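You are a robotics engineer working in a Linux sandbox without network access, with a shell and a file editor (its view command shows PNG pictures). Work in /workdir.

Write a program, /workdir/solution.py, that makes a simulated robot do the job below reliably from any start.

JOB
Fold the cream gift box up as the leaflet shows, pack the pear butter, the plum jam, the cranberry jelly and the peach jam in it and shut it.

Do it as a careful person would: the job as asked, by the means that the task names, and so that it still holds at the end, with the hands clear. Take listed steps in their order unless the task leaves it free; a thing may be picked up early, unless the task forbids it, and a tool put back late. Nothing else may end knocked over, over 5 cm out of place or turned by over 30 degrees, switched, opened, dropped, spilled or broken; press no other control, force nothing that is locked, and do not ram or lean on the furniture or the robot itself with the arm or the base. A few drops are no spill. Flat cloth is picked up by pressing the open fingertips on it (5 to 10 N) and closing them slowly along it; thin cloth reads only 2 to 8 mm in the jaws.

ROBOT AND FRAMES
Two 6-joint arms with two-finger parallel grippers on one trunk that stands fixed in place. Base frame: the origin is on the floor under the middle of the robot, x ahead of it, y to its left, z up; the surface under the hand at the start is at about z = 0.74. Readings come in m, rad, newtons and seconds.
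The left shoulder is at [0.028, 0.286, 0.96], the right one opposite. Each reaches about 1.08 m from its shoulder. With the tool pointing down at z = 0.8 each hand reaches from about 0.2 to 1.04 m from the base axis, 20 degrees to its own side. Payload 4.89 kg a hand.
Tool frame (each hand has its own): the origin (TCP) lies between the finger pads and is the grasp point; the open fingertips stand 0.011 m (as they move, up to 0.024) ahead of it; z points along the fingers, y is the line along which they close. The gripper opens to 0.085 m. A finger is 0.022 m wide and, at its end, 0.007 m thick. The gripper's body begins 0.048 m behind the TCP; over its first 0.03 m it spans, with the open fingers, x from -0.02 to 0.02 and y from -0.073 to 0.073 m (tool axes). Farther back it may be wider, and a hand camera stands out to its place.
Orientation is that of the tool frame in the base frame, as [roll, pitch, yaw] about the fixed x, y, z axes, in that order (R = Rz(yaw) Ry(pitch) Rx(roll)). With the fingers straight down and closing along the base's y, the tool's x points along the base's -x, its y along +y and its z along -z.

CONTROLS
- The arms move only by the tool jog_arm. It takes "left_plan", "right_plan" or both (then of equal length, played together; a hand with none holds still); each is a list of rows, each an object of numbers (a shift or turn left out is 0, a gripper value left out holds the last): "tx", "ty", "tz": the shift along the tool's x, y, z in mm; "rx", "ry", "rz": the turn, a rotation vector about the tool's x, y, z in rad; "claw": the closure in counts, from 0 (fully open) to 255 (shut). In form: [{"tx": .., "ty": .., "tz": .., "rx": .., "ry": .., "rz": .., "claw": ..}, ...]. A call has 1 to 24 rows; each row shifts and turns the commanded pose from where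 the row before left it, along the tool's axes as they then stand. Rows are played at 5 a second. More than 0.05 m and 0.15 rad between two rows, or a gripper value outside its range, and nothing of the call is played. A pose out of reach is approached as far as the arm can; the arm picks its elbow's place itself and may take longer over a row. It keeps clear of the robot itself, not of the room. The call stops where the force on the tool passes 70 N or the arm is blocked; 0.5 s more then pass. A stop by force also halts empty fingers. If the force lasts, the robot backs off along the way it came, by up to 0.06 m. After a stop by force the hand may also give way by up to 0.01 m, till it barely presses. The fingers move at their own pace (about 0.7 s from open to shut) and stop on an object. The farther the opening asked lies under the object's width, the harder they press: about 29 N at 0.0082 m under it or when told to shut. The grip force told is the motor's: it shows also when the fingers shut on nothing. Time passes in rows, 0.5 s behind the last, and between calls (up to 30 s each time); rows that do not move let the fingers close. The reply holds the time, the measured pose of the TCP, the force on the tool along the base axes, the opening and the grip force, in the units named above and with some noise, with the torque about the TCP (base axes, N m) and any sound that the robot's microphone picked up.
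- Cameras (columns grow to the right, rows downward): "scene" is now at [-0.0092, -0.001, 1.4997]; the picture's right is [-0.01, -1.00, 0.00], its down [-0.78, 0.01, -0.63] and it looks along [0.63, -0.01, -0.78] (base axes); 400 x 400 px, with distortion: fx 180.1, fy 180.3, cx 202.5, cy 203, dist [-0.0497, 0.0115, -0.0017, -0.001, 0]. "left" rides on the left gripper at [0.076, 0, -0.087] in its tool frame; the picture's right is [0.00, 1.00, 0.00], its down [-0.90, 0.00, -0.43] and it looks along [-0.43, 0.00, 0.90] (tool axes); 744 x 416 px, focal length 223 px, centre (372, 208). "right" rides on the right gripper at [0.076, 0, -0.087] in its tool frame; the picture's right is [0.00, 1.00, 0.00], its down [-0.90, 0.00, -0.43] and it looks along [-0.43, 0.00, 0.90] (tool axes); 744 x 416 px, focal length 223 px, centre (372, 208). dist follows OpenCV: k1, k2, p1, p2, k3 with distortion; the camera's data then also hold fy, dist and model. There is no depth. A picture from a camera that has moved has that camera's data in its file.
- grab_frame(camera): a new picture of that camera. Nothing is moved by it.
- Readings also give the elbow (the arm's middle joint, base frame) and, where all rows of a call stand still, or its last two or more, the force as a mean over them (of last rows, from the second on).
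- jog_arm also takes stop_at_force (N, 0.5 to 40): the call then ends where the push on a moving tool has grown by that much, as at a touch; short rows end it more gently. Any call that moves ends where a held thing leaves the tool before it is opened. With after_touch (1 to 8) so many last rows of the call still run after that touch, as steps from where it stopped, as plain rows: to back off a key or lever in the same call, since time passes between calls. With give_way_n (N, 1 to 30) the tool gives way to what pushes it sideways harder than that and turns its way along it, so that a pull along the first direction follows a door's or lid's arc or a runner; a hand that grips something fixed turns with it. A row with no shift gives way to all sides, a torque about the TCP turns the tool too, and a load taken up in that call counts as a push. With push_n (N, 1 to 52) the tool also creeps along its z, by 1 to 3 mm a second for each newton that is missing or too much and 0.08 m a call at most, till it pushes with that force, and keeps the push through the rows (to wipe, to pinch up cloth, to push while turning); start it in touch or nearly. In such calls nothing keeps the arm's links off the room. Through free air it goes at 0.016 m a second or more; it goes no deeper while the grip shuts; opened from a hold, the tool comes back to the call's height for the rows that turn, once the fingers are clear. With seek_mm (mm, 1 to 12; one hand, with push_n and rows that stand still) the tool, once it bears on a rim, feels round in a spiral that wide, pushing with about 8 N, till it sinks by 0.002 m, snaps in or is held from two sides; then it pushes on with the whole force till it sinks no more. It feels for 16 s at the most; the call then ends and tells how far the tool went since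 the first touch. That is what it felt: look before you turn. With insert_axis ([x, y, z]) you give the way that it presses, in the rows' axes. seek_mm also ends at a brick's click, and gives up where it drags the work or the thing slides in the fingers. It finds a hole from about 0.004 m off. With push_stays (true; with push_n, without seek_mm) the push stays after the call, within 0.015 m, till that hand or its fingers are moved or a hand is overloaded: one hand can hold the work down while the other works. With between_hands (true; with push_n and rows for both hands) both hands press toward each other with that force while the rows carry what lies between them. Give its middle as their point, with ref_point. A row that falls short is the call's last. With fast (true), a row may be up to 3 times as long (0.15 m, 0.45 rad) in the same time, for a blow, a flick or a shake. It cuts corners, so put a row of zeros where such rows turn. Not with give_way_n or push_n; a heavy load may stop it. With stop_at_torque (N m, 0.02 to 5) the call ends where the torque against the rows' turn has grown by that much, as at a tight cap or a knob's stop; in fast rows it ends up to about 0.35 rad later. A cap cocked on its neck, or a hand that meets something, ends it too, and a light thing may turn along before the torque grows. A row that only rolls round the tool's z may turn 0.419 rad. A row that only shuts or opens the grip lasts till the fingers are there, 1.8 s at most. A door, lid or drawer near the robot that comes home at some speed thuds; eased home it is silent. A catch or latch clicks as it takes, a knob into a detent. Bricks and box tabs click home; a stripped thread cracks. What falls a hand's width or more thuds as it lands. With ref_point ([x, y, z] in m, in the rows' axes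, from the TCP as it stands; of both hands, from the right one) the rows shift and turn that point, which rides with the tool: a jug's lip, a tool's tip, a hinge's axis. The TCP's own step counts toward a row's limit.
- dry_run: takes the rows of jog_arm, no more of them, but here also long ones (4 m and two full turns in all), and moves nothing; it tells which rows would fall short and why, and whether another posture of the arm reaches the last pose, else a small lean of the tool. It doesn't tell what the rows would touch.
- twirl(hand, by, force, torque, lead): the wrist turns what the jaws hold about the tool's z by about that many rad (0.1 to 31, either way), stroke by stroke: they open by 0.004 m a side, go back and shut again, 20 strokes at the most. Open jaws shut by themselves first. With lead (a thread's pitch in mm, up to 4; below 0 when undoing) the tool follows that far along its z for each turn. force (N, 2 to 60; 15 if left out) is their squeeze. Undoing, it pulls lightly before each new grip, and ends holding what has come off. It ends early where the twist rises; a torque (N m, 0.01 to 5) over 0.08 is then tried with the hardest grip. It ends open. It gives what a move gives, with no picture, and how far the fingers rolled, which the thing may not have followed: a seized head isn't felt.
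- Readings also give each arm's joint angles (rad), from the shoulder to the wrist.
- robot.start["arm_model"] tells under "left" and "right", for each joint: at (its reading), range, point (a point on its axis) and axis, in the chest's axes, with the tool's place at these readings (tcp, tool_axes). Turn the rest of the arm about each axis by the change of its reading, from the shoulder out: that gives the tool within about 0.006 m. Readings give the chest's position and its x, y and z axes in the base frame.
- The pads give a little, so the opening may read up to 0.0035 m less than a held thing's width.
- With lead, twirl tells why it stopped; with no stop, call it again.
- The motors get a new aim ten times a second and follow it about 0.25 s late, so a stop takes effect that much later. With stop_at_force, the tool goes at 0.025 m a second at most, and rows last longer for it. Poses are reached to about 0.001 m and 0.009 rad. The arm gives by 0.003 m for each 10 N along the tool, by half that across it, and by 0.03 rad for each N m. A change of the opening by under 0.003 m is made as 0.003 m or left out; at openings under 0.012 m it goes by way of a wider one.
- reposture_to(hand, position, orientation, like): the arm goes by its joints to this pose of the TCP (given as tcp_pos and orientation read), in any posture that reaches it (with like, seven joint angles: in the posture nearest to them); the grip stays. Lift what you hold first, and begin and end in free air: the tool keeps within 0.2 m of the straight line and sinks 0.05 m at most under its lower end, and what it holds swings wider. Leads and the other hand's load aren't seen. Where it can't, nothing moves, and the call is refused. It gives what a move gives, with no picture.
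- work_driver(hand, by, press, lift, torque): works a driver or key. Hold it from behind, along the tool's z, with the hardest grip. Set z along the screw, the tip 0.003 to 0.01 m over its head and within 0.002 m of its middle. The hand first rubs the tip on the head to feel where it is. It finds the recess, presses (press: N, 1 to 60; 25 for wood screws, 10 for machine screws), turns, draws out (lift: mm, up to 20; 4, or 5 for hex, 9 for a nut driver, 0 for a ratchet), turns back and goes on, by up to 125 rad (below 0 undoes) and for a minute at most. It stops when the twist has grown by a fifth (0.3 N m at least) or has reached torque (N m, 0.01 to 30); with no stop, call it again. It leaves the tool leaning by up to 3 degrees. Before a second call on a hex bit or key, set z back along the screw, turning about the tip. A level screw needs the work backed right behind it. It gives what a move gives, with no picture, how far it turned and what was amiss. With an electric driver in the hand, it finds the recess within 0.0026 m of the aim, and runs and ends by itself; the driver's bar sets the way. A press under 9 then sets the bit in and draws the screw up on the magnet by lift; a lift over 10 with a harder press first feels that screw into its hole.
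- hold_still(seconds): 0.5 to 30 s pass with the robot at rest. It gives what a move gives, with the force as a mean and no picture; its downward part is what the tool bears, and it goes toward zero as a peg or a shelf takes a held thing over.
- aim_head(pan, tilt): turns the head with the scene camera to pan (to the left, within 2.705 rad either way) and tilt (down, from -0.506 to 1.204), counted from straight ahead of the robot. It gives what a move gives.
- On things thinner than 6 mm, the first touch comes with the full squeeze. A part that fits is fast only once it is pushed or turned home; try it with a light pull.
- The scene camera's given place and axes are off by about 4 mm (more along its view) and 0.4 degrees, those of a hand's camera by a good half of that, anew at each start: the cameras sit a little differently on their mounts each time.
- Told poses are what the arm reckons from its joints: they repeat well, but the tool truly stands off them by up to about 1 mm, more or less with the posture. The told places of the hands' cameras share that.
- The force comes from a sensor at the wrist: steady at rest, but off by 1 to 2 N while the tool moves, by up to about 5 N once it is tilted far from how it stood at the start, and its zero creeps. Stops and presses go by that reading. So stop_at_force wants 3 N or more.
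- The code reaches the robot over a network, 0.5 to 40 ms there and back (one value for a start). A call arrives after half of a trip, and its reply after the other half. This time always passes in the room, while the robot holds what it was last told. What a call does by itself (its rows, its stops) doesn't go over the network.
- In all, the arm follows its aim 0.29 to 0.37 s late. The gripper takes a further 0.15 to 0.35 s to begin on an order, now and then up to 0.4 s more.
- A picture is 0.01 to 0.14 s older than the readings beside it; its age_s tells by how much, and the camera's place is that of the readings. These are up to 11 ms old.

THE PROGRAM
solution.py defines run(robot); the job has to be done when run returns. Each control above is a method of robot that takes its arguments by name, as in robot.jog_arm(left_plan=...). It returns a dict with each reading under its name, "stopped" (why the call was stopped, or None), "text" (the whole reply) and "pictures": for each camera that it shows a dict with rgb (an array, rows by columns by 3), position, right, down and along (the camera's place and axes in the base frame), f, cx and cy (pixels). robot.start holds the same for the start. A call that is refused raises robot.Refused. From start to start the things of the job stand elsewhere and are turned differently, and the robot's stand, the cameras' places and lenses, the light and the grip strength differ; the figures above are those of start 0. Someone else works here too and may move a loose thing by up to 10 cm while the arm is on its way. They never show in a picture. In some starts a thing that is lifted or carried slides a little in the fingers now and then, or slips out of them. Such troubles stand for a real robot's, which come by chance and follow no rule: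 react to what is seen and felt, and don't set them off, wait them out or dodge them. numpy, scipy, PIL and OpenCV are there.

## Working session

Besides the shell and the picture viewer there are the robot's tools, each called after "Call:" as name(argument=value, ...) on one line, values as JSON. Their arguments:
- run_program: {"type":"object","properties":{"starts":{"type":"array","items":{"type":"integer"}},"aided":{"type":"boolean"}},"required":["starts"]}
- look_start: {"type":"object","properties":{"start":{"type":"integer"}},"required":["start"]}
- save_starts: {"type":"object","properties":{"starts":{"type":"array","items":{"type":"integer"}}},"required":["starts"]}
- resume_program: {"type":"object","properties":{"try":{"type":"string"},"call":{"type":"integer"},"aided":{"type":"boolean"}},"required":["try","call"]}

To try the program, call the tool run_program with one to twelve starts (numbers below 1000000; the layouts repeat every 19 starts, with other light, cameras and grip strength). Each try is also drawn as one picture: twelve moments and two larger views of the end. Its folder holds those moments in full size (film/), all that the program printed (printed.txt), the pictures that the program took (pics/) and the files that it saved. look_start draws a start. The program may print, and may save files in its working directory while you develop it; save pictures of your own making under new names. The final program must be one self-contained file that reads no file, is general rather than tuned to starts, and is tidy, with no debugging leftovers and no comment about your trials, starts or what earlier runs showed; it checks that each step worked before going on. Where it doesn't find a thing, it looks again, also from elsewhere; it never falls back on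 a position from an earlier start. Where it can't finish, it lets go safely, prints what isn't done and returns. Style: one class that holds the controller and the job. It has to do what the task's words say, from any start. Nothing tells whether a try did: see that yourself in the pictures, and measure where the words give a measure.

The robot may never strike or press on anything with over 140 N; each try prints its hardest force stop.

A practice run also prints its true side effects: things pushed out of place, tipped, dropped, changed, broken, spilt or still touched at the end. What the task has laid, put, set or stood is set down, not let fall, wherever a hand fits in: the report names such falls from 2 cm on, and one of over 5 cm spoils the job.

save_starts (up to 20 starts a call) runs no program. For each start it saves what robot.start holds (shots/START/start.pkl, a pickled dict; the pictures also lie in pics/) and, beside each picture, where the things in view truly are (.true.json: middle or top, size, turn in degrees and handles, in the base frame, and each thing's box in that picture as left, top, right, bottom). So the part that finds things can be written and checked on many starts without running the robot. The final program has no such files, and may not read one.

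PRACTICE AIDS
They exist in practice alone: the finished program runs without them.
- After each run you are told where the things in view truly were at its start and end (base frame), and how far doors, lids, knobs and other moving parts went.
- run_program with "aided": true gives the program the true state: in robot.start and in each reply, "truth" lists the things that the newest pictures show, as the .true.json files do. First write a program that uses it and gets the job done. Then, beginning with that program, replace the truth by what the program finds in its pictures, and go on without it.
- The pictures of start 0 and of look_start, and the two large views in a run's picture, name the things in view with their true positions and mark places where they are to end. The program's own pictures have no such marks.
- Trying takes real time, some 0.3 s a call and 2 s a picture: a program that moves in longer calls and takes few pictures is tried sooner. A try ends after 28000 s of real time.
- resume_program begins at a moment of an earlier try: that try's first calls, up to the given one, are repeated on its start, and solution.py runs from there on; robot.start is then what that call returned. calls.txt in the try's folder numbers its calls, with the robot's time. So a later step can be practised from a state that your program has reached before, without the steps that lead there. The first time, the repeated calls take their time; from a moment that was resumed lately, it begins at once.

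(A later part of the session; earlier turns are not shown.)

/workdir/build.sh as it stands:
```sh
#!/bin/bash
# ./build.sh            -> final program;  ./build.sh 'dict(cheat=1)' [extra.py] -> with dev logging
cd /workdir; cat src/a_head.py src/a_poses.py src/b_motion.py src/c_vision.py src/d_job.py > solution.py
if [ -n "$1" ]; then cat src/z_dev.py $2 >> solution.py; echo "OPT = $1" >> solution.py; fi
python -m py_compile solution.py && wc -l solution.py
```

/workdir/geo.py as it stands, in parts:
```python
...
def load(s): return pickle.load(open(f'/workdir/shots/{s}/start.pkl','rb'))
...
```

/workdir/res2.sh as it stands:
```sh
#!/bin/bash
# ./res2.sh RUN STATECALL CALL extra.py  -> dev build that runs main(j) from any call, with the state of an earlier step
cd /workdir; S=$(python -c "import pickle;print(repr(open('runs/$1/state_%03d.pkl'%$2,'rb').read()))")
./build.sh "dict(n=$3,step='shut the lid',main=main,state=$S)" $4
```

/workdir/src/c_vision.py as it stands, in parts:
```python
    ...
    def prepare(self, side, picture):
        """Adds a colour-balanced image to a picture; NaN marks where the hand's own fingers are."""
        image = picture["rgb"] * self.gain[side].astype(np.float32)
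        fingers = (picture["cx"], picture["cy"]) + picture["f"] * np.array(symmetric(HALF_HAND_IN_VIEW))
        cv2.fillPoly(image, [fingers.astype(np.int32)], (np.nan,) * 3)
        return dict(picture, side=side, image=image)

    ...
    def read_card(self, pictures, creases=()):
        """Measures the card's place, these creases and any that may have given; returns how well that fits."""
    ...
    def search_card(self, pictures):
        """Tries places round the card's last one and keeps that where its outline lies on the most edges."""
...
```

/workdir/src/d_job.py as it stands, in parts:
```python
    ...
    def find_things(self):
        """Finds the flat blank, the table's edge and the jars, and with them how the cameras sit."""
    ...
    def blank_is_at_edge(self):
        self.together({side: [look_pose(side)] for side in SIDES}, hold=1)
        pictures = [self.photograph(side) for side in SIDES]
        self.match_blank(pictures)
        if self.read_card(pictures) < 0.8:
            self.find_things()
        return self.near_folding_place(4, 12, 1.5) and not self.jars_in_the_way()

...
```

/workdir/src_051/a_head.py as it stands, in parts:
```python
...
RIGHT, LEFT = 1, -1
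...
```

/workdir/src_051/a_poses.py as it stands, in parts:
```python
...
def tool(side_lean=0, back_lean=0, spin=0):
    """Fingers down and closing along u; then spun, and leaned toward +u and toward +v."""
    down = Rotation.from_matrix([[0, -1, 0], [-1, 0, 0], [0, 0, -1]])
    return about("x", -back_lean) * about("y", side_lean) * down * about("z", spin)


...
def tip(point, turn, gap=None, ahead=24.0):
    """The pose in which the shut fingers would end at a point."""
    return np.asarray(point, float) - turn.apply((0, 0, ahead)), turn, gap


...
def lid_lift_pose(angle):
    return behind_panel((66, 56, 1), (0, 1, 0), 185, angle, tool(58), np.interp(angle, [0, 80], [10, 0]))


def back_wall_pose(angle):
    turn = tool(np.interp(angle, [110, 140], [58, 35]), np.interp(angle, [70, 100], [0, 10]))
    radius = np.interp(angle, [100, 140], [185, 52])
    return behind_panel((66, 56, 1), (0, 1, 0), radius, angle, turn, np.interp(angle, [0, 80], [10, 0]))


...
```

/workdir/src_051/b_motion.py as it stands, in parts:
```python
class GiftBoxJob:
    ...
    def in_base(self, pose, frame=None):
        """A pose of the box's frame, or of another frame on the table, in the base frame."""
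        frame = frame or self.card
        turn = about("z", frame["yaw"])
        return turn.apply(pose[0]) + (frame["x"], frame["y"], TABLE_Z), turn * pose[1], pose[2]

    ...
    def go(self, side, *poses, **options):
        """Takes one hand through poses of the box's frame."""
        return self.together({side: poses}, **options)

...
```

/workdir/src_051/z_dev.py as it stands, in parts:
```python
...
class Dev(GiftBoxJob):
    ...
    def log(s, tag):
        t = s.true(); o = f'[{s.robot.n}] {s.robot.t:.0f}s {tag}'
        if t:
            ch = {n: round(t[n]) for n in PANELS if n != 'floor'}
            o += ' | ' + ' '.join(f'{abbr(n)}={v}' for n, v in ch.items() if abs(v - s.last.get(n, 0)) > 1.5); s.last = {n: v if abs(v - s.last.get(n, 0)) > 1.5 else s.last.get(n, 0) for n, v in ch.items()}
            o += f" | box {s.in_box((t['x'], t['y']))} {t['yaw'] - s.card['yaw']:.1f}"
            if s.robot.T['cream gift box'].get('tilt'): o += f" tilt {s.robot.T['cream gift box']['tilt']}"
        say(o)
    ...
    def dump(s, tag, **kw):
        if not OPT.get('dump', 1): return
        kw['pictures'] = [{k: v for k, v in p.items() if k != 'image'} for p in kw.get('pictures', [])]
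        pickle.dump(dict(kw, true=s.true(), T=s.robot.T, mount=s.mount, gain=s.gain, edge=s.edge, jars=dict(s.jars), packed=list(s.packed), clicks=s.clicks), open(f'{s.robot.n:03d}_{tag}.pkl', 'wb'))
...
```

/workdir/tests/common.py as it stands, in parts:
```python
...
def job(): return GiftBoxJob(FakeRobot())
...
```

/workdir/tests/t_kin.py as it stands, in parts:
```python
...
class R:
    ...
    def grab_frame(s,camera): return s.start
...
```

```bash
cd /workdir; grep -n "" runs/053_start309/dev.txt | sed -n '/blank_is_at_edge/,$p' | tail -42 | cut -c1-210; sed -n 84,112p runs/052_start309/calls.txt | tr '\n' ';'; echo;  sed -n 66,98p runs/053_start309/calls.txt | tr '\n' ';'
```

```text
60:[61] 96s     r[139.8  24.5   6.8] F[-0.4 -0.6  4.6] g0.0 e1.8/6 |  | box [ 0.8 -0.9] -0.2
61:[62] 97s     r[139.8  24.5   6.7] F[ 0.2 -0.7  9.2] g0.0 e4.0/5 |  | box [0.8 0.1] -0.2
62:[63] 98s     r[139.8  24.5   6.6] F[ 0.5 -1.8 13.8] g0.0 e5.5/6 |  | box [0.8 0.1] -0.2
63:[64] 103s     l[-136.6  -52.9    6.2] F[-2.3  5.9 10.8] g0.0 e6.2/12 r[142.6 -57.6   6.3] F[ 1.8  3.3 11.1] g0.0 e5.2/14 |  | box [  2.9 -78.9] -1.2
64:[65] 105s     l[-179.    -5.1  121.1] F[-0.1  1.6 -0.7] g0.0 e1.4/4 r[180.2  -7.  120.7] F[-0.3 -0.1  0.5] g0.0 e2.0/8 |  | box [-0.1  2. ] -0.5
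65:[65] 105s STEP from 53: drag_to_edge  -> None |  | box [-0.1  2. ] -0.5
66:  [66] RESYNC right [-1.9 -1.3 -0.2] 0.000
67:[66] 108s     l[-126.7    9.9  287.2] F[ 0.1  0.3 -0.6] g85.3 e1.6/2 r[129.2   8.1 285.9] F[ 0.6 -0.4 -1.1] g85.3 e0.0/4 |  | box [-0.1  2. ] -0.5
68:  [68] match 0.93 532 4 -93 edge (np.float64(521.0), np.float64(0.0))
69:[68] 108s LOOK 0.98 at 532 1 -91.6 moved 3.5 B=0(-0) F=0(0) |  | box [ 0.5 -0.2] -0.4
70:[68] 108s STEP from 65: blank_is_at_edge  -> True |  | box [ 0.5 -0.2] -0.4
71:[69] 112s     l[-229.   -46.   177.4] F[0.1 0.7 0. ] g0.0 e1.4/3 r[228.9 -45.6 176.1] F[-0.4 -0.3  0. ] g0.0 e1.1/4 |  | box [ 0.5 -0.2] -0.4
72:[70] 115s     l[  1.5 -84.5  12.3] F[-0.6  0.2  0. ] g0.0 e1.7/6 r[113.4 242.9  21.7] F[ 0.9 -1.6 -2.4] g0.0 e1.6/6 |  | box [ 0.5 -0.2] -0.4
73:[71] 117s     l[  1.2 -84.1  -8.6] F[ 0.2 -0.1  0.5] g0.0 e2.1/6 |  | box [ 0.6 -1.2] -0.4 tilt 11
74:[72] 118s     r[ 64.4 238.2  15.7] F[ 0.  -1.8 -2.1] g0.0 e1.6/6 |  | box [ 0.6 -1.2] -0.4 tilt 11
75:[73] 120s     l[  1.1 -84.2  41.3] F[-0.2 -0.1 -0.4] g0.0 e1.9/6 |  | box [ 0.6 -1.2] 0.6 tilt 11
76:[74] 121s     l[-53.5  -4.   41.8] F[-0.8  0.4 -0.6] g0.0 e2.5/5 |  | box [-0.4 -2.3] 0.6 tilt 10
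77:[75] 122s     l[-53.9  -4.2   9.7] F[-1.5 -0.3 -0.2] g0.0 e1.6/6 |  | box [-0.4 -2.3] 0.6 tilt 10
78:  [76] RESYNC left [ 0.9 -1.2  2.3] 0.000
79:[76] 123s     l[-53.7  -3.9   6. ] F[-0.9  0.8  2.1] g0.0 e0.0/7 | B=2 L=2 | box [-0.4 -2.3] 0.6 tilt 7
80:[77] 125s     l[-54.8  -4.3   3.4] F[0.9 1.7 7.4] g0.0 e2.6/10 | B=7 L=5 | box [-0.4 -2.3] 0.6 tilt 2
81:[78] 126s     l[-54.7  -4.1   2.4] F[-1.  -1.5 14.3] g0.0 e4.6/10 | B=9 | box [-0.4 -2.3] 0.6
82:[79] 127s     l[-54.7  -4.1   2.3] F[-0.7 -0.2 17.5] g0.0 e6.4/12 |  | box [-0.4 -2.3] 0.6
83:[80] 128s     l[-54.8  -4.1   2.2] F[-0.9 -0.8 20.2] g0.0 e7.6/14 |  | box [-0.4 -2.3] 0.6
84:[81] 133s     r[ 65.1 228.6  72.2] F[ 0.5 -0.9 -2.7] g0.0 e1.0/5 | B=30 L=0 | box [-1.4 -1.3] 0.6
85:[82] 135s     l[-185.3   24.5   49.3] F[-0.7 -0.  -1.1] g0.0 e1.0/7 |  | box [-2.4 -2.3] 0.6
86:[83] 136s     l[-185.1   28.7    7.8] F[-1.1 -0.   0.1] g0.0 e1.7/6 |  | box [-2.4 -2.3] 0.6
87:[84] 138s     l[-184.8   29.4    3.7] F[-0.3  0.7  1.4] g0.0 e0.8/7 |  | box [-2.4 -2.3] 0.6
88:[85] 139s     l[-185.1   29.4    3. ] F[-0.3 -0.9  7.4] g0.0 e2.3/7 |  | box [-2.4 -2.3] 0.6
89:[86] 140s     l[-185.1   29.4    2.5] F[-0.2 -2.5 13.2] g0.0 e4.7/8 |  | box [-2.4 -2.3] 0.6
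90:[87] 141s     l[-185.2   29.5    2.4] F[ 0.1 -3.6 18.3] g0.0 e6.8/11 |  | box [-2.4 -2.3] 0.6
91:[88] 142s     l[-185.2   29.4    2.3] F[ 0.1 -1.6 20.7] g0.0 e7.8/13 |  | box [-2.4 -2.3] 0.6
92:[89] 147s     r[65.1 15.3 57.7] F[ 0.9 -0.8 -0.8] g0.0 e1.2/3 | B=132 L=4 | box [-2.4 -2.3] 0.6
93:[90] 150s     r[64.8 14.4 33.5] F[-1.1  3.7  5.2] g0.0 e4.6/11 | B=147 L=2 rbe=-10 lbe=-10 | box [-2.4 -3.3] 0.6
94:[92] 187s     r[219.1 130.5 199. ] F[ 0.2 -0.6 -1.9] g0.0 e1.4/7 | B=90 rbe=-25 lbe=-12 | box [-2.4 -3.3] 0.6
95:[93] 188s     l[-184.9    8.7   89.3] F[-0.7  0.1 -0.8] g0.0 e1.6/7 |  | box [-2.4 -4.3] 0.6
96:[93] 188s STEP from 68: fold_back_wall  -> None |  | box [-2.4 -4.3] 0.6
97:[94] 190s     l[-229.3  -46.9  175.9] F[ 0.4  0.5 -0.1] g0.0 e1.3/5 r[229.1 -45.  175.5] F[-0.7  0.5 -0.1] g0.0 e1.5/4 |  | box [-2.4 -4.3] 0.6
98:[95] 194s     l[-127.8    8.8  285.2] F[-0.   0.1 -0.4] g85.3 e1.6/10 r[128.3  10.8 286.2] F[ 0.1 -0.5 -0.3] g85.3 e0.9/6 | rbe=-12 | box [-2.4 -4.3] 0.6
99:[97] 194s LOOK 0.97 at 529 3 -90.8 moved 4.3 B=91(90) F=0(0) |  | box [ 0.4 -1. ] -0.2
100:[98] 199s     l[-230.   -47.4  176. ] F[0.6 1.1 0.3] g0.0 e1.6/3 r[230.2 -45.3 176.2] F[-0.3 -0.7  0.7] g0.0 e0.7/9 |  | box [ 0.4 -1. ] -0.2
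101:[98] 199s STEP from 93: folded ({'back': 83},) -> True |  | box [ 0.4 -1. ] -0.2
84 131.5 s grab_frame;85 135.3 s jog_arm;86 138.1 s jog_arm;87 140.2 s jog_arm;88 141.6 s jog_arm;89 143.2 s jog_arm;90 144.5 s jog_arm;91 145.5 s jog_arm;92 147.0 s jog_arm;93 148.2 s jog_arm;94 149.5 s jog_arm;95 150.7 s jog_arm;96 151.8 s jog_arm;97 152.8 s jog_arm;98 157.9 s jog_arm;99 159.5 s jog_arm;100 160.8 s jog_arm;101 162.2 s jog_arm;102 163.5 s jog_arm;103 164.7 s jog_arm;104 166.0 s jog_arm;105 167.0 s jog_arm;106 172.2 s jog_arm;107 175.3 s jog_arm;108 205.8 s hold_still;109 211.5 s jog_arm;110 212.8 s jog_arm;111 214.8 s jog_arm;112 219.1 s jog_arm;
66 108.0 s jog_arm;67 108.0 s grab_frame;68 108.0 s grab_frame;69 111.8 s jog_arm;70 114.6 s jog_arm;71 116.7 s jog_arm;72 117.9 s jog_arm;73 119.6 s jog_arm;74 120.8 s jog_arm;75 121.9 s jog_arm;76 123.3 s jog_arm;77 124.8 s jog_arm;78 126.0 s jog_arm;79 127.1 s jog_arm;80 128.1 s jog_arm;81 133.2 s jog_arm;82 134.8 s jog_arm;83 136.1 s jog_arm;84 137.6 s jog_arm;85 138.8 s jog_arm;86 140.1 s jog_arm;87 141.3 s jog_arm;88 142.3 s jog_arm;89 147.4 s jog_arm;90 150.5 s jog_arm;91 181.0 s hold_still;92 186.7 s jog_arm;93 188.0 s jog_arm;94 189.8 s jog_arm;95 194.2 s jog_arm;96 194.2 s grab_frame;97 194.2 s grab_frame;98 199.0 s jog_arm;
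```

View /workdir/runs/052_start309/film/06_161s.png

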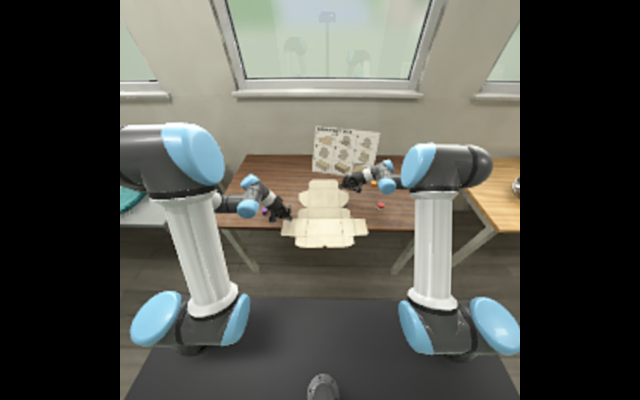

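```bash
cd /workdir; cat > /tmp/peek.py <<'E'
def run(robot):
    r = robot.start
    t = r.get('truth', [])
    t = t['things'] if isinstance(t, dict) else t
    print([ (x['name'][15:], x.get('now'), x['centre'], x.get('tilt')) for x in t if x['name'][15:] in ('', 'back wall', 'lid', 'tuck flap')])
    print(r['right_tcp_pos'], r['right_force'], r['left_tcp_pos'], r['left_force'])
    robot.grab_frame(camera='right'); r = robot.grab_frame(camera='left')
    t = r.get('truth', [])
    t = t['things'] if isinstance(t, dict) else t
    print([ (x['name'][15:], x.get('now'), x['centre'], x.get('tilt')) for x in t if x['name'][15:] in ('', 'back wall', 'lid', 'tuck flap')])
E
cp /tmp/peek.py solution.py
```

```text
(no output)
```

Call:
resume_program(try="052_start309", call=106, aided=true)

```text
start 309: the program ran to its end; ended at 172 s after 2 calls; force stops 0; side effects: gift mailer lid is still touched; gift mailer left inner is still touched; picture: runs/054_start309/film.png
truly, at the start (base frame, m): cream gift box middle [0.657, 0.034, 0.741], turned -78.0 degrees; pear butter middle [0.562, 0.263, 0.758], turned 137.0 degrees; cream gift box inside top [0.661, 0.035, 0.742], turned -78.0 degrees; plum jam middle [0.617, 0.338, 0.758], turned 9.0 degrees; cranberry jelly middle [0.667, -0.317, 0.758], turned -90.0 degrees; peach jam middle [0.842, -0.255, 0.758], turned -174.0 degrees; cream gift box right inner wall middle [0.698, -0.154, 0.741], turned to 0.0 degrees (shut 90.0, open 0.0); cream gift box right wall top middle [0.691, -0.122, 0.741], turned to 0.0 degrees (shut 90.0, open 0.0); cream gift box right front ear middle [0.599, -0.1, 0.741], turned to -0.0 degrees (shut 90.0, open 0.0); cream gift box right outer wall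 middle [0.684, -0.09, 0.741], turned to -0.0 degrees (shut 90.0, open 0.0); cream gift box right back ear middle [0.766, -0.063, 0.741], turned to 0.0 degrees (shut 90.0, open 0.0); cream gift box left front ear middle [0.548, 0.131, 0.741], turned to -0.0 degrees (shut 90.0, open 0.0); cream gift box left inner wall middle [0.615, 0.223, 0.741], turned to 0.0 degrees (shut 90.0, open 0.0); cream gift box left wall top middle [0.622, 0.191, 0.741], turned to 0.0 degrees (shut 90.0, open 0.0); cream gift box left outer wall middle [0.63, 0.158, 0.741], turned to -0.0 degrees (shut 90.0, open 0.0); cream gift box front wall middle [0.572, 0.016, 0.741], turned to 0.0 degrees (shut 90.0, open 0.0)
truly, at the end (base frame, m): cream gift box middle [0.529, 0.004, 0.741], turned -88.0 degrees; pear butter middle [0.713, 0.306, 0.758], turned 137.0 degrees; cream gift box inside top [0.533, 0.005, 0.742], turned -88.0 degrees; plum jam middle [0.617, 0.338, 0.758], turned 9.0 degrees; cranberry jelly middle [0.667, -0.317, 0.758], turned -90.0 degrees; peach jam middle [0.859, -0.31, 0.758], turned -179.0 degrees; cream gift box right lid wing middle [0.579, -0.105, 0.789], turned to 1.4 degrees (shut 90.0, open 0.0); cream gift box left inner wall middle [0.523, 0.197, 0.741], turned to 1.1 degrees (shut 90.0, open 0.0); cream gift box left wall top middle [0.524, 0.165, 0.741], turned to -0.9 degrees (shut 90.0, open 0.0); cream gift box left back ear middle [0.603, 0.125, 0.761], turned to 0.8 degrees (shut 90.0, open 0.0); cream gift box left outer wall middle [0.525, 0.131, 0.741], turned to -0.1 degrees (shut 90.0, open 0.0); cream gift box left lid wing middle [0.572, 0.117, 0.79], turned to 0.0 degrees (shut 90.0, open 0.0); cream gift box right outer wall middle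 [0.533, -0.123, 0.741], turned to 0.4 degrees (shut 90.0, open 0.0); cream gift box right back ear middle [0.611, -0.111, 0.761], turned to -0.1 degrees (shut 90.0, open 0.0); cream gift box lid middle [0.577, 0.006, 0.789], turned to 130.8 degrees (shut 90.0, open 0.0); cream gift box tuck flap middle [0.495, 0.003, 0.8], turned to -0.4 degrees (shut 90.0, open 0.0)
truly, parts that move: cream gift box right inner wall turns from 90 (shut) to 0 (open) degrees: 0 at the start, 0 to 0 on the way, -0 at the end; cream gift box right wall top turns from 90 (shut) to 0 (open) degrees: 0 at the start, 0 to 0.8 on the way, 0.8 at the end; cream gift box right front ear turns from 90 (shut) to 0 (open) degrees: -0 at the start, -0 to -0 on the way, 0 at the end; cream gift box right outer wall turns from 90 (shut) to 0 (open) degrees: -0 at the start, -0.1 to 0.4 on the way, 0.4 at the end; cream gift box right back ear turns from 90 (shut) to 0 (open) degrees: 0 at the start, -0.1 to 0 on the way, -0.1 at the end; cream gift box left front ear turns from 90 (shut) to 0 (open) degrees: -0 at the start, -0 to -0 on the way, 0 at the end; cream gift box left inner wall turns from 90 (shut) to 0 (open) degrees: 0 at the start, 0 to 1.1 on the way, 1.1 at the end; cream gift box left wall top turns from 90 (shut) to 0 (open) degrees: 0 at the start, -0.9 to 0.9 on the way, -0.9 at the end
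[('', None, [0.529, 0.004, 0.741], 0), ('', None, [0.713, 0.306, 0.758], 0), ('', None, [0.617, 0.338, 0.758], 0), ('', None, [0.667, -0.317, 0.758], 0), ('', None, [0.859, -0.31, 0.758], 0), ('lid', 130.8, [0.577, 0.006, 0.789], None), ('tuck flap', -0.4, [0.495, 0.003, 0.8], None)]
[0.5478, -0.0801, 0.8164] [-0.9, -0.3, -1.0] [0.5669, 0.1966, 0.7629] [-2.0, 3.0, 19.9]
[('', None, [0.529, 0.004, 0.741], 0), ('', None, [0.713, 0.306, 0.758], 0), ('', None, [0.617, 0.338, 0.758], 0), ('', None, [0.667, -0.317, 0.758], 0), ('', None, [0.859, -0.31, 0.758], 0), ('lid', 130.8, [0.577, 0.006, 0.789], None), ('tuck flap', -0.4, [0.495, 0.003, 0.8], None)]
```

Call:
resume_program(try="052_start309", call=97, aided=true)

```text
start 309: the program ran to its end; ended at 153 s after 2 calls; force stops 0; side effects: gift mailer is still touched; gift mailer flap is still touched; picture: runs/055_start309/film.png
truly, at the start (base frame, m): cream gift box middle [0.657, 0.034, 0.741], turned -78.0 degrees; pear butter middle [0.562, 0.263, 0.758], turned 137.0 degrees; cream gift box inside top [0.661, 0.035, 0.742], turned -78.0 degrees; plum jam middle [0.617, 0.338, 0.758], turned 9.0 degrees; cranberry jelly middle [0.667, -0.317, 0.758], turned -90.0 degrees; peach jam middle [0.842, -0.255, 0.758], turned -174.0 degrees; cream gift box right inner wall middle [0.698, -0.154, 0.741], turned to 0.0 degrees (shut 90.0, open 0.0); cream gift box right wall top middle [0.691, -0.122, 0.741], turned to 0.0 degrees (shut 90.0, open 0.0); cream gift box right front ear middle [0.599, -0.1, 0.741], turned to -0.0 degrees (shut 90.0, open 0.0); cream gift box right outer wall middle [0.684, -0.09, 0.741], turned to -0.0 degrees (shut 90.0, open 0.0); cream gift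 box right back ear middle [0.766, -0.063, 0.741], turned to 0.0 degrees (shut 90.0, open 0.0); cream gift box left front ear middle [0.548, 0.131, 0.741], turned to -0.0 degrees (shut 90.0, open 0.0); cream gift box left inner wall middle [0.615, 0.223, 0.741], turned to 0.0 degrees (shut 90.0, open 0.0); cream gift box left wall top middle [0.622, 0.191, 0.741], turned to 0.0 degrees (shut 90.0, open 0.0); cream gift box left outer wall middle [0.63, 0.158, 0.741], turned to -0.0 degrees (shut 90.0, open 0.0); cream gift box front wall middle [0.572, 0.016, 0.741], turned to 0.0 degrees (shut 90.0, open 0.0)
truly, at the end (base frame, m): cream gift box middle [0.529, 0.003, 0.741], turned -88.0 degrees; pear butter middle [0.713, 0.306, 0.758], turned 137.0 degrees; cream gift box inside top [0.533, 0.003, 0.742], turned -88.0 degrees; plum jam middle [0.617, 0.338, 0.758], turned 9.0 degrees; cranberry jelly middle [0.667, -0.317, 0.758], turned -90.0 degrees; peach jam middle [0.859, -0.31, 0.758], turned -179.0 degrees; cream gift box right lid wing middle [0.704, -0.104, 0.762], turned to 0.0 degrees (shut 90.0, open 0.0); cream gift box left outer wall middle [0.525, 0.13, 0.741], turned to 0.1 degrees (shut 90.0, open 0.0); cream gift box left wall top middle [0.524, 0.163, 0.741], turned to 0.9 degrees (shut 90.0, open 0.0); cream gift box left back ear middle [0.61, 0.123, 0.745], turned to 0.0 degrees (shut 90.0, open 0.0); cream gift box tuck flap middle [0.78, 0.009, 0.78], turned to -0.0 degrees (shut 90.0, open 0.0); cream gift box left front ear middle [0.44, 0.118, 0.741], turned to 0.0 degrees (shut 90.0, open 0.0); cream gift box back wall middle [0.615, 0.005, 0.745], turned to 7.6 degrees (shut 90.0, open 0.0); cream gift box front wall middle [0.442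, 0.0, 0.741], turned to 0.1 degrees (shut 90.0, open 0.0); cream gift box lid middle [0.699, 0.007, 0.762], turned to 5.2 degrees (shut 90.0, open 0.0); cream gift box left inner wall middle [0.523, 0.196, 0.742], turned to -0.0 degrees (shut 90.0, open 0.0)
truly, parts that move: cream gift box right inner wall turns from 90 (shut) to 0 (open) degrees: 0 at the start, 0 to 0 on the way, -0 at the end; cream gift box right wall top turns from 90 (shut) to 0 (open) degrees: 0 at the start, 0 to 0.8 on the way, 0.8 at the end; cream gift box right front ear turns from 90 (shut) to 0 (open) degrees: -0 at the start, -0 to -0 on the way, 0 at the end; cream gift box right outer wall turns from 90 (shut) to 0 (open) degrees: -0 at the start, -0.1 to -0 on the way, 0 at the end; cream gift box right back ear turns from 90 (shut) to 0 (open) degrees: 0 at the start, 0 to 0 on the way, 0 at the end; cream gift box left front ear turns from 90 (shut) to 0 (open) degrees: -0 at the start, -0 to -0 on the way, 0 at the end; cream gift box left inner wall turns from 90 (shut) to 0 (open) degrees: 0 at the start, 0 to 0 on the way, -0 at the end; cream gift box left wall top turns from 90 (shut) to 0 (open) degrees: 0 at the start, 0 to 0.9 on the way, 0.9 at the end
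[('', None, [0.529, 0.003, 0.741], 0), ('', None, [0.713, 0.306, 0.758], 0), ('', None, [0.617, 0.338, 0.758], 0), ('', None, [0.667, -0.317, 0.758], 0), ('', None, [0.859, -0.31, 0.758], 0), ('tuck flap', -0.0, [0.78, 0.009, 0.78], None), ('back wall', 7.6, [0.615, 0.005, 0.745], None), ('lid', 5.2, [0.699, 0.007, 0.762], None)]
[0.7669, -0.0892, 0.7687] [0.0, -1.1, -2.7] [0.5291, 0.0677, 0.7628] [-2.0, 1.2, 22.1]
[('', None, [0.529, 0.003, 0.741], 0), ('', None, [0.713, 0.306, 0.758], 0), ('', None, [0.617, 0.338, 0.758], 0), ('', None, [0.667, -0.317, 0.758], 0), ('', None, [0.859, -0.31, 0.758], 0), ('tuck flap', -0.0, [0.78, 0.009, 0.78], None), ('back wall', 7.6, [0.615, 0.005, 0.745], None), ('lid', 5.2, [0.699, 0.007, 0.762], None)]
```

```bash
cd /workdir; cat tests/common.py; cat exp2/p27.py; cat runs/052_start309/pics/102_left.json | head -30
```

```text
import sys,os,glob,json,time,warnings,pickle; sys.path.insert(0,'/workdir'); os.chdir('/workdir')
from geo import load,truth,pic
from PIL import Image
src=''.join(open(f'src/{n}.py').read() for n in ('a_head','a_poses','b_motion','c_vision','d_job'))
exec(compile(src,'job','exec'))
np.set_printoptions(precision=1,suppress=True,linewidth=200)
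class FakeRobot:
    start=load(9)
def job(): return GiftBoxJob(FakeRobot())
def restore(f):
    d=pickle.load(open(f,'rb')); j=job(); j.mount=d['mount']; j.gain=d['gain']; j.edge=d['edge']; j.jars=dict(d['jars']); j.card=dict(d['after'])
    return j,d,[j.prepare(p['side'],p) for p in d['pictures']]
def draw(j,p,scale=1,state=None):
    im=np.nan_to_num(p['image'],nan=0).clip(0,255).astype(np.uint8); im[np.isnan(p['image'][...,0])]=(0,0,90)
    im=cv2.resize(im,None,fx=scale,fy=scale,interpolation=cv2.INTER_CUBIC)
    _,px,_=j.outline(p,state or j.card)
    for q in px:
        if np.abs(q).max()<3000: cv2.circle(im,tuple(np.round((q+.5)*scale-.5).astype(int)),0 if scale<3 else 1,(0,0,255),-1)
    return im
def main(j):
    def ang(): t = j.true(); say('   ANG', {abbr(n): round(float(t[n]), 1) for n in t if n.startswith('left')}, j.clicks, j.reading['left_grip_force'])
    j.wait(0.5); ang()
    side = LEFT
    for v, depth in ((-18, 12), (20, 8), (0, 30)):
        pose = j.pinch_wall(side, v, depth); ang()
        j.go(side, shifted(pose, -2 * UP), hold=3); ang()
        j.grip(side, 30, 4); ang()
        j.go(side, backed(pose, 90))
        if j.clicks >= 2: break
        j.go(side, tip((91 * side, 0, 100), tool(), SHUT), tip((91 * side, 0, 70), tool()), hold=3)
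        j.go(side, tip((91 * side, 0, 60), tool()), step=2, hold=2); ang()
        j.go(side, tip((91 * side, 0, 100), tool()))
        if j.clicks >= 2: break
{"position": [0.5447, 0.2141, 1.1304], "right": [0.9999, -0.0159, -0.0019], "down": [-0.0126, -0.8584, 0.5128], "along": [-0.0098, -0.5127, -0.8585], "f": 223.4, "cx": 372.0, "cy": 208.0, "age_s": 0.118}
```

```bash
cd /workdir/tests; cat > t_309.py <<'E'
from common import *
R='runs/052_start309/pics/'
def P(n):
    out=[]
    for k,side,h in ((n,LEFT,'left'),(n+1,RIGHT,'right')):
        d=json.load(open(f'{R}{k:03d}_{h}.json')); d['rgb']=np.array(Image.open(f'{R}{k:03d}_{h}.png').convert('RGB')); out.append((side,d))
    return out
j=job(); queue=[]
j.together=lambda *a,**k: True
j.photograph=lambda side: j.prepare(*queue.pop(0))
for a,b in ((2,6),(36,39),(58,61)):
    queue+=P(a)+P(b); j.find_things(); print({k:round(j.card[k],2) for k in ('x','y','yaw')}, j.edge, j.jars)
for a in (83,102):
    queue+=P(a); print(j.blank_is_at_edge(), {k:round(j.card[k],2) for k in ('x','y','yaw')})
pickle.dump({k: v for k, v in vars(j).items() if k not in ('robot', 'reading', 'aim', 'plan','together','photograph')}, open('runs/052_start309/state_084.pkl', 'wb'))
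j.card.update({"back": 90.0, "left back ear": -13.0, "right back ear": -13.0})
exp=dict(j.card)
pics=[j.prepare(*p) for p in P(139)]
print(j.read_card(pics,['back']), {k:round(j.card[k],1) for k in ('x','y','yaw','back','lid')})
pics+=[j.prepare(*p) for p in P(143)]
j.card=exp; j.search_card(pics); j.read_card(pics,['back']); print(j.read_card(pics,['back']), {k:round(j.card[k],1) for k in ('x','y','yaw','back','lid')})
E
python t_309.py
```

```text
{'x': np.float64(657.9), 'y': np.float64(34.1), 'yaw': np.float64(-77.35)} (np.float64(521.0), np.float64(0.25)) {'peach jam': array([ 846., -255.]), 'cranberry jelly': array([ 669., -318.]), 'plum jam': array([618., 339.]), 'pear butter': array([564., 261.])}
{'x': np.float64(657.16), 'y': np.float64(34.54), 'yaw': np.float64(-77.37)} (np.float64(520.0), np.float64(0.25)) {'peach jam': array([ 863., -183.]), 'cranberry jelly': array([ 668., -315.]), 'plum jam': array([617., 339.]), 'pear butter': array([710., 306.])}
{'x': np.float64(657.73), 'y': np.float64(34.18), 'yaw': np.float64(-77.35)} (np.float64(521.0), np.float64(0.25)) {'peach jam': array([ 861., -309.]), 'cranberry jelly': array([ 669., -318.]), 'plum jam': array([615., 339.]), 'pear butter': array([711., 306.])}
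False {'x': np.float64(612.41), 'y': np.float64(2.13), 'yaw': np.float64(-90.41)}
True {'x': np.float64(531.89), 'y': np.float64(0.26), 'yaw': np.float64(-91.35)}
0.7627124489988837 {'x': np.float64(528.9), 'y': np.float64(4.8), 'yaw': np.float64(-87.9), 'back': np.float64(91.1), 'lid': 0.0}
0.7255566083935612 {'x': np.float64(529.0), 'y': np.float64(4.3), 'yaw': np.float64(-87.7), 'back': np.float64(90.3), 'lid': 0.0}
```

```bash
cd /workdir; cat > exp2/lift.py <<'E'
def main(j):
    j.aim[LEFT] = j.in_base(tip((-55, -5, -5), tool(-30)))
    j.aim[RIGHT] = j.in_base(tip((66, 238, 16), tool(58)))
    for a in [*range(15, 91, 5), *range(80, 24, -10)]:
        j.go(RIGHT, lid_lift_pose(a))
        if a % 15 == 0: j.robot.grab_frame(camera='scene'); j.robot.grab_frame(camera='right'); j.robot.grab_frame(camera='left'); j.log(f'at {a}')
E
./res2.sh 052_start309 84 97 exp2/lift.py
```

```text
1425 solution.py
```

Call:
resume_program(try="052_start309", call=97, aided=true)

```text
start 309: the program ran to its end; ended at 172 s after 46 calls; force stops 0; side effects: gift mailer is still touched; picture: runs/056_start309/film.png
truly, at the start (base frame, m): cream gift box middle [0.657, 0.034, 0.741], turned -78.0 degrees; pear butter middle [0.562, 0.263, 0.758], turned 137.0 degrees; cream gift box inside top [0.661, 0.035, 0.742], turned -78.0 degrees; plum jam middle [0.617, 0.338, 0.758], turned 9.0 degrees; cranberry jelly middle [0.667, -0.317, 0.758], turned -90.0 degrees; peach jam middle [0.842, -0.255, 0.758], turned -174.0 degrees; cream gift box right inner wall middle [0.698, -0.154, 0.741], turned to 0.0 degrees (shut 90.0, open 0.0); cream gift box right wall top middle [0.691, -0.122, 0.741], turned to 0.0 degrees (shut 90.0, open 0.0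); cream gift box right front ear middle [0.599, -0.1, 0.741], turned to -0.0 degrees (shut 90.0, open 0.0); cream gift box right outer wall middle [0.684, -0.09, 0.741], turned to -0.0 degrees (shut 90.0, open 0.0); cream gift box right back ear middle [0.766, -0.063, 0.741], turned to 0.0 degrees (shut 90.0, open 0.0); cream gift box left front ear middle [0.548, 0.131, 0.741], turned to -0.0 degrees (shut 90.0, open 0.0); cream gift box left inner wall middle [0.615, 0.223, 0.741], turned to 0.0 degrees (shut 90.0, open 0.0); cream gift box left wall top middle [0.622, 0.191, 0.741], turned to 0.0 degrees (shut 90.0, open 0.0); cream gift box left outer wall middle [0.63, 0.158, 0.741], turned to -0.0 degrees (shut 90.0, open 0.0); cream gift box front wall middle [0.572, 0.016, 0.741], turned to 0.0 degrees (shut 90.0, open 0.0)
truly, at the end (base frame, m): cream gift box middle [0.529, 0.003, 0.741], turned -88.0 degrees; cream gift box inside top [0.533, 0.003, 0.742], turned -88.0 degrees; plum jam middle [0.617, 0.338, 0.758], turned 9.0 degrees; cranberry jelly middle [0.667, -0.317, 0.758], turned -90.0 degrees; peach jam middle [0.859, -0.31, 0.758], turned -179.0 degrees; cream gift box left outer wall middle [0.525, 0.13, 0.741], turned to 0.1 degrees (shut 90.0, open 0.0); cream gift box right lid wing middle [0.688, -0.103, 0.805], turned to 0.0 degrees (shut 90.0, open 0.0); cream gift box left back ear middle [0.606, 0.123, 0.757], turned to 0.0 degrees (shut 90.0, open 0.0); cream gift box left wall top middle [0.524, 0.163, 0.741], turned to 0.8 degrees (shut 90.0, open 0.0); cream gift box back wall middle [0.611, 0.005, 0.758], turned to 32.6 degrees (shut 90.0, open 0.0); cream gift box tuck flap middle [0.752, 0.01, 0.85], turned to 1.2 degrees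 (shut 90.0, open 0.0); cream gift box left front ear middle [0.44, 0.118, 0.741], turned to 0.0 degrees (shut 90.0, open 0.0); cream gift box front wall middle [0.443, 0.0, 0.741], turned to 0.1 degrees (shut 90.0, open 0.0); cream gift box lid middle [0.683, 0.008, 0.804], turned to 0.5 degrees (shut 90.0, open 0.0); cream gift box left inner wall middle [0.523, 0.196, 0.742], turned to -0.0 degrees (shut 90.0, open 0.0); cream gift box right back ear middle [0.614, -0.113, 0.757], turned to 0.0 degrees (shut 90.0, open 0.0)
truly, parts that move: cream gift box right inner wall turns from 90 (shut) to 0 (open) degrees: 0 at the start, 0 to 0 on the way, 0 at the end; cream gift box right wall top turns from 90 (shut) to 0 (open) degrees: 0 at the start, 0 to 0 on the way, 0 at the end; cream gift box right front ear turns from 90 (shut) to 0 (open) degrees: -0 at the start, -0 to -0 on the way, -0 at the end; cream gift box right outer wall turns from 90 (shut) to 0 (open) degrees: -0 at the start, -0 to -0 on the way, 0 at the end; cream gift box right back ear turns from 90 (shut) to 0 (open) degrees: 0 at the start, 0 to 0 on the way, 0 at the end; cream gift box left front ear turns from 90 (shut) to 0 (open) degrees: -0 at the start, -0 to -0 on the way, 0 at the end; cream gift box left inner wall turns from 90 (shut) to 0 (open) degrees: 0 at the start, 0 to 0 on the way, -0 at the end; cream gift box left wall top turns from 90 (shut) to 0 (open) degrees: 0 at the start, 0 to 0.9 on the way, 0.8 at the end
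```

```bash
cd /workdir; cut -c1-170 runs/056_start309/dev.txt
```

```text
[98] 154s     r[ 63.9 240.4  24.5] F[ 1.1 -1.8 -2.6] g0.0 e2.3/7 | B=9 L=6 | box [-2.7 -3. ] 3.4
[101] 154s at 15 |  | box [-2.7 -3. ] 3.4
[102] 155s     r[ 64.1 237.9  40.1] F[ 1.6 -1.6 -3.3] g0.0 e2.0/6 | B=12 L=9 | box [-2.7 -3. ] 3.4
[103] 155s     r[ 64.1 233.7  56.5] F[ 2.6 -0.8 -2.1] g0.0 e2.1/5 | B=16 L=11 | box [-2.7 -3. ] 3.4
[104] 156s     r[ 64.4 228.7  71.9] F[ 1.1 -0.4 -3.1] g0.0 e1.6/6 | B=21 | box [-2.7 -3. ] 3.4
[107] 156s at 30 |  | box [-2.7 -3. ] 3.4
[108] 157s     r[ 64.  221.9  86.9] F[ 0.9  0.1 -3.9] g0.0 e2.0/5 | B=26 | box [-2.7 -3. ] 3.4
[109] 158s     r[ 64.6 213.  101.4] F[ 1.3 -1.2 -2.9] g0.0 e1.4/6 | B=31 | box [-2.7 -3. ] 3.4
[110] 159s     r[ 64.2 202.9 115.5] F[ 0.6 -1.5 -3.6] g0.0 e1.8/6 | B=37 | box [-2.7 -3. ] 3.4
[113] 159s at 45 |  | box [-2.7 -3. ] 3.4
[114] 160s     r[ 64.3 191.9 129.3] F[ 0.6 -1.6 -4.2] g0.0 e2.0/5 | B=42 | box [-2.7 -3. ] 3.4
[115] 161s     r[ 65.  179.9 141.2] F[ 1.3 -0.6 -2.6] g0.0 e1.4/5 | B=47 | box [-2.7 -3. ] 3.4
[116] 162s     r[ 64.8 166.  151.3] F[ 1.4 -0.4 -3.3] g0.0 e1.2/6 | B=52 | box [-2.7 -3. ] 3.4
[119] 162s at 60 |  | box [-2.7 -3. ] 3.4
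[120] 162s     r[ 64.5 151.  161.3] F[ 1.4 -1.9 -2.5] g0.0 e1.6/5 | B=58 | box [-2.7 -3. ] 3.4
[121] 163s     r[ 65.1 135.5 169.8] F[ 0.6 -0.4 -2.3] g0.0 e1.3/5 | B=64 L=9 | box [-2.7 -3. ] 3.4
[122] 164s     r[ 64.9 119.1 176. ] F[-0.   0.6 -2.5] g0.0 e1.2/6 | B=69 | box [-2.7 -3. ] 3.4
[125] 164s at 75 |  | box [-2.7 -3. ] 3.4
[126] 165s     r[ 65.3 102.2 181.7] F[ 0.9 -1.4 -3.6] g0.0 e1.2/5 | B=74 | box [-2.7 -3. ] 3.4
[127] 166s     r[ 65.1  85.4 185. ] F[ 0.5 -0.8 -2.7] g0.0 e1.3/6 | B=79 | box [-2.7 -3. ] 3.4
[128] 167s     r[ 65.   67.9 186.4] F[-0.2 -0.2 -2.6] g0.0 e1.1/5 | B=85 lw=-2 | box [-2.7 -3. ] 3.4
[131] 167s at 90 |  | box [-2.7 -3. ] 3.4
[132] 168s     r[ 64.5 102.  181.4] F[ 0.2 -0.8 -1.6] g0.0 e1.6/10 | B=76 L=7 | box [-2.7 -3. ] 3.4
[133] 169s     r[ 65.  135.6 169.9] F[ 0.4 -0.2 -1.9] g0.0 e1.4/9 | B=66 L=5 | box [-2.7 -3. ] 3.4
[134] 169s     r[ 64.5 165.2 151. ] F[ 0.4 -1.7 -3.2] g0.0 e1.6/10 | B=57 | box [-2.7 -3. ] 3.4
[137] 169s at 60 |  | box [-2.7 -3. ] 3.4
[138] 170s     r[ 64.6 191.5 128.6] F[ 0.9 -1.3 -2.5] g0.0 e1.5/8 | B=47 L=3 | box [-2.7 -3. ] 3.4
[139] 171s     r[ 63.9 212.6 101.8] F[-0.6 -1.5 -2.9] g0.0 e2.2/8 | B=38 L=1 | box [-2.7 -3. ] 3.4
[140] 172s     r[ 63.9 228.6  71.8] F[ 0.3 -0.8 -2. ] g0.0 e2.1/7 | B=33 | box [-2.7 -3. ] 3.4
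[143] 172s at 30 |  | box [-2.7 -3. ] 3.4
```

Call:
resume_program(try="052_start309", call=98, aided=true)

```text
start 309: the program ran to its end; ended at 177 s after 46 calls; force stops 0; side effects: gift mailer is still touched; picture: runs/057_start309/film.png
truly, at the start (base frame, m): cream gift box middle [0.657, 0.034, 0.741], turned -78.0 degrees; pear butter middle [0.562, 0.263, 0.758], turned 137.0 degrees; cream gift box inside top [0.661, 0.035, 0.742], turned -78.0 degrees; plum jam middle [0.617, 0.338, 0.758], turned 9.0 degrees; cranberry jelly middle [0.667, -0.317, 0.758], turned -90.0 degrees; peach jam middle [0.842, -0.255, 0.758], turned -174.0 degrees; cream gift box right inner wall middle [0.698, -0.154, 0.741], turned to 0.0 degrees (shut 90.0, open 0.0); cream gift box right wall top middle [0.691, -0.122, 0.741], turned to 0.0 degrees (shut 90.0, open 0.0); cream gift box right front ear middle [0.599, -0.1, 0.741], turned to -0.0 degrees (shut 90.0, open 0.0); cream gift box right outer wall middle [0.684, -0.09, 0.741], turned to -0.0 degrees (shut 90.0, open 0.0); cream gift box right back ear middle [0.766, -0.063, 0.741], turned to 0.0 degrees (shut 90.0, open 0.0); cream gift box left front ear middle [0.548, 0.131, 0.741], turned to -0.0 degrees (shut 90.0, open 0.0); cream gift box left inner wall middle [0.615, 0.223, 0.741], turned to 0.0 degrees (shut 90.0, open 0.0); cream gift box left wall top middle [0.622, 0.191, 0.741], turned to 0.0 degrees (shut 90.0, open 0.0); cream gift box left outer wall middle [0.63, 0.158, 0.741], turned to -0.0 degrees (shut 90.0, open 0.0); cream gift box front wall middle [0.572, 0.016, 0.741], turned to 0.0 degrees (shut 90.0, open 0.0)
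truly, at the end (base frame, m): cream gift box middle [0.529, 0.003, 0.741], turned -88.0 degrees; pear butter middle [0.713, 0.306, 0.758], turned 137.0 degrees; cream gift box inside top [0.533, 0.003, 0.742], turned -88.0 degrees; plum jam middle [0.617, 0.338, 0.758], turned 9.0 degrees; cranberry jelly middle [0.667, -0.317, 0.758], turned -90.0 degrees; peach jam middle [0.859, -0.31, 0.758], turned -179.0 degrees; cream gift box left outer wall middle [0.525, 0.13, 0.741], turned to 0.1 degrees (shut 90.0, open 0.0); cream gift box left back ear middle [0.608, 0.123, 0.754], turned to 0.0 degrees (shut 90.0, open 0.0); cream gift box left wall top middle [0.524, 0.163, 0.741], turned to 0.8 degrees (shut 90.0, open 0.0); cream gift box back wall middle [0.613, 0.005, 0.754], turned to 25.4 degrees (shut 90.0, open 0.0); cream gift box right lid wing middle [0.696, -0.103, 0.792], turned to 0.0 degrees (shut 90.0, open 0.0); cream gift box left front ear middle [0.44, 0.118, 0.741], turned to 0.0 degrees (shut 90.0, open 0.0); cream gift box front wall middle [0.443, 0.0, 0.741], turned to 0.1 degrees (shut 90.0, open 0.0); cream gift box tuck flap middle [0.766, 0.01, 0.827], turned to 1.2 degrees (shut 90.0, open 0.0); cream gift box left inner wall middle [0.523, 0.196, 0.742], turned to -0.0 degrees (shut 90.0, open 0.0); cream gift box lid middle [0.691, 0.008, 0.791], turned to -0.4 degrees (shut 90.0, open 0.0)
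truly, parts that move: cream gift box right inner wall turns from 90 (shut) to 0 (open) degrees: 0 at the start, 0 to 0 on the way, 0 at the end; cream gift box right wall top turns from 90 (shut) to 0 (open) degrees: 0 at the start, 0 to 0 on the way, 0 at the end; cream gift box right front ear turns from 90 (shut) to 0 (open) degrees: -0 at the start, -0 to -0 on the way, -0 at the end; cream gift box right outer wall turns from 90 (shut) to 0 (open) degrees: -0 at the start, -0 to -0 on the way, 0 at the end; cream gift box right back ear turns from 90 (shut) to 0 (open) degrees: 0 at the start, 0 to 0 on the way, 0 at the end; cream gift box left front ear turns from 90 (shut) to 0 (open) degrees: -0 at the start, -0 to -0 on the way, 0 at the end; cream gift box left inner wall turns from 90 (shut) to 0 (open) degrees: 0 at the start, 0 to 0 on the way, -0 at the end; cream gift box left wall top turns from 90 (shut) to 0 (open) degrees: 0 at the start, 0 to 0.9 on the way, 0.8 at the end
```

```bash
cd /workdir; head -3 runs/057_start309/dev.txt | cut -c1-170; cat > exp2/lift2.py <<'E'
def main(j):
    j.robot.grab_frame(camera='scene'); j.robot.grab_frame(camera='right'); j.robot.grab_frame(camera='left'); j.log('start')
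    j.aim[LEFT] = j.in_base(tip((-185, 30, -5), tool(-30)))
    j.aim[RIGHT] = j.in_base(lid_lift_pose(30))
    for a in range(30, 136, 5):
        j.go(RIGHT, back_wall_pose(a))
        if a % 15 == 0: j.robot.grab_frame(camera='right'); j.robot.grab_frame(camera='left'); j.log(f'at {a}')
E
./res2.sh 052_start309 84 105 exp2/lift2.py
```

```text
[98] 159s     r[ 63.9 231.5  79.8] F[ 0.6 -1.4 -3. ] g0.0 e56.9/7 | B=30 | box [-2.7 -3. ] 3.4
[101] 159s at 15 |  | box [-2.7 -3. ] 3.4
[102] 160s     r[ 64.3 229.2  95.7] F[ 1.3 -0.7 -1.9] g0.0 e56.6/6 | B=34 | box [-2.7 -3. ] 3.4
1426 solution.py
```

Call:
resume_program(try="052_start309", call=105, aided=true)

```text
start 309: the program ran to its end; ended at 186 s after 41 calls; force stops 0; side effects: gift mailer lid is still touched; gift mailer left inner is still touched; picture: runs/058_start309/film.png
truly, at the start (base frame, m): cream gift box middle [0.657, 0.034, 0.741], turned -78.0 degrees; pear butter middle [0.562, 0.263, 0.758], turned 137.0 degrees; cream gift box inside top [0.661, 0.035, 0.742], turned -78.0 degrees; plum jam middle [0.617, 0.338, 0.758], turned 9.0 degrees; cranberry jelly middle [0.667, -0.317, 0.758], turned -90.0 degrees; peach jam middle [0.842, -0.255, 0.758], turned -174.0 degrees; cream gift box right inner wall middle [0.698, -0.154, 0.741], turned to 0.0 degrees (shut 90.0, open 0.0); cream gift box right wall top middle [0.691, -0.122, 0.741], turned to 0.0 degrees (shut 90.0, open 0.0); cream gift box right front ear middle [0.599, -0.1, 0.741], turned to -0.0 degrees (shut 90.0, open 0.0); cream gift box right outer wall middle [0.684, -0.09, 0.741], turned to -0.0 degrees (shut 90.0, open 0.0); cream gift box right back ear middle [0.766, -0.063, 0.741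], turned to 0.0 degrees (shut 90.0, open 0.0); cream gift box left front ear middle [0.548, 0.131, 0.741], turned to -0.0 degrees (shut 90.0, open 0.0); cream gift box left inner wall middle [0.615, 0.223, 0.741], turned to 0.0 degrees (shut 90.0, open 0.0); cream gift box left wall top middle [0.622, 0.191, 0.741], turned to 0.0 degrees (shut 90.0, open 0.0); cream gift box left outer wall middle [0.63, 0.158, 0.741], turned to -0.0 degrees (shut 90.0, open 0.0); cream gift box front wall middle [0.572, 0.016, 0.741], turned to 0.0 degrees (shut 90.0, open 0.0)
truly, at the end (base frame, m): cream gift box middle [0.529, 0.004, 0.741], turned -88.0 degrees; pear butter middle [0.713, 0.306, 0.758], turned 137.0 degrees; cream gift box inside top [0.533, 0.005, 0.742], turned -88.0 degrees; plum jam middle [0.617, 0.338, 0.758], turned 9.0 degrees; cranberry jelly middle [0.667, -0.317, 0.758], turned -90.0 degrees; peach jam middle [0.859, -0.31, 0.758], turned -179.0 degrees; cream gift box right lid wing middle [0.568, -0.105, 0.792], turned to 1.1 degrees (shut 90.0, open 0.0); cream gift box left inner wall middle [0.523, 0.197, 0.741], turned to 1.1 degrees (shut 90.0, open 0.0); cream gift box left wall top middle [0.524, 0.165, 0.741], turned to -1.0 degrees (shut 90.0, open 0.0); cream gift box left back ear middle [0.598, 0.125, 0.765], turned to 1.3 degrees (shut 90.0, open 0.0); cream gift box left outer wall middle [0.525, 0.131, 0.741], turned to -0.0 degrees (shut 90.0, open 0.0); cream gift box right back ear middle [0.606, -0.111, 0.765], turned to -0.0 degrees (shut 90.0, open 0.0); cream gift box left lid wing middle [0.561, 0.116, 0.793], turned to 0.0 degrees (shut 90.0, open 0.0); cream gift box right outer wall middle [0.533, -0.123, 0.741], turned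 to 0.2 degrees (shut 90.0, open 0.0); cream gift box lid middle [0.566, 0.006, 0.793], turned to 124.4 degrees (shut 90.0, open 0.0); cream gift box tuck flap middle [0.483, 0.003, 0.794], turned to -0.8 degrees (shut 90.0, open 0.0)
truly, parts that move: cream gift box right inner wall turns from 90 (shut) to 0 (open) degrees: 0 at the start, 0 to 0 on the way, 0 at the end; cream gift box right wall top turns from 90 (shut) to 0 (open) degrees: 0 at the start, 0 to 0 on the way, 0 at the end; cream gift box right front ear turns from 90 (shut) to 0 (open) degrees: -0 at the start, -0 to -0 on the way, -0 at the end; cream gift box right outer wall turns from 90 (shut) to 0 (open) degrees: -0 at the start, -1.3 to 0.2 on the way, 0.2 at the end; cream gift box right back ear turns from 90 (shut) to 0 (open) degrees: 0 at the start, 0 to 0 on the way, -0 at the end; cream gift box left front ear turns from 90 (shut) to 0 (open) degrees: -0 at the start, -0 to -0 on the way, 0 at the end; cream gift box left inner wall turns from 90 (shut) to 0 (open) degrees: 0 at the start, 0 to 1.6 on the way, 1.1 at the end; cream gift box left wall top turns from 90 (shut) to 0 (open) degrees: 0 at the start, -1 to 2.9 on the way, -1 at the end
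```

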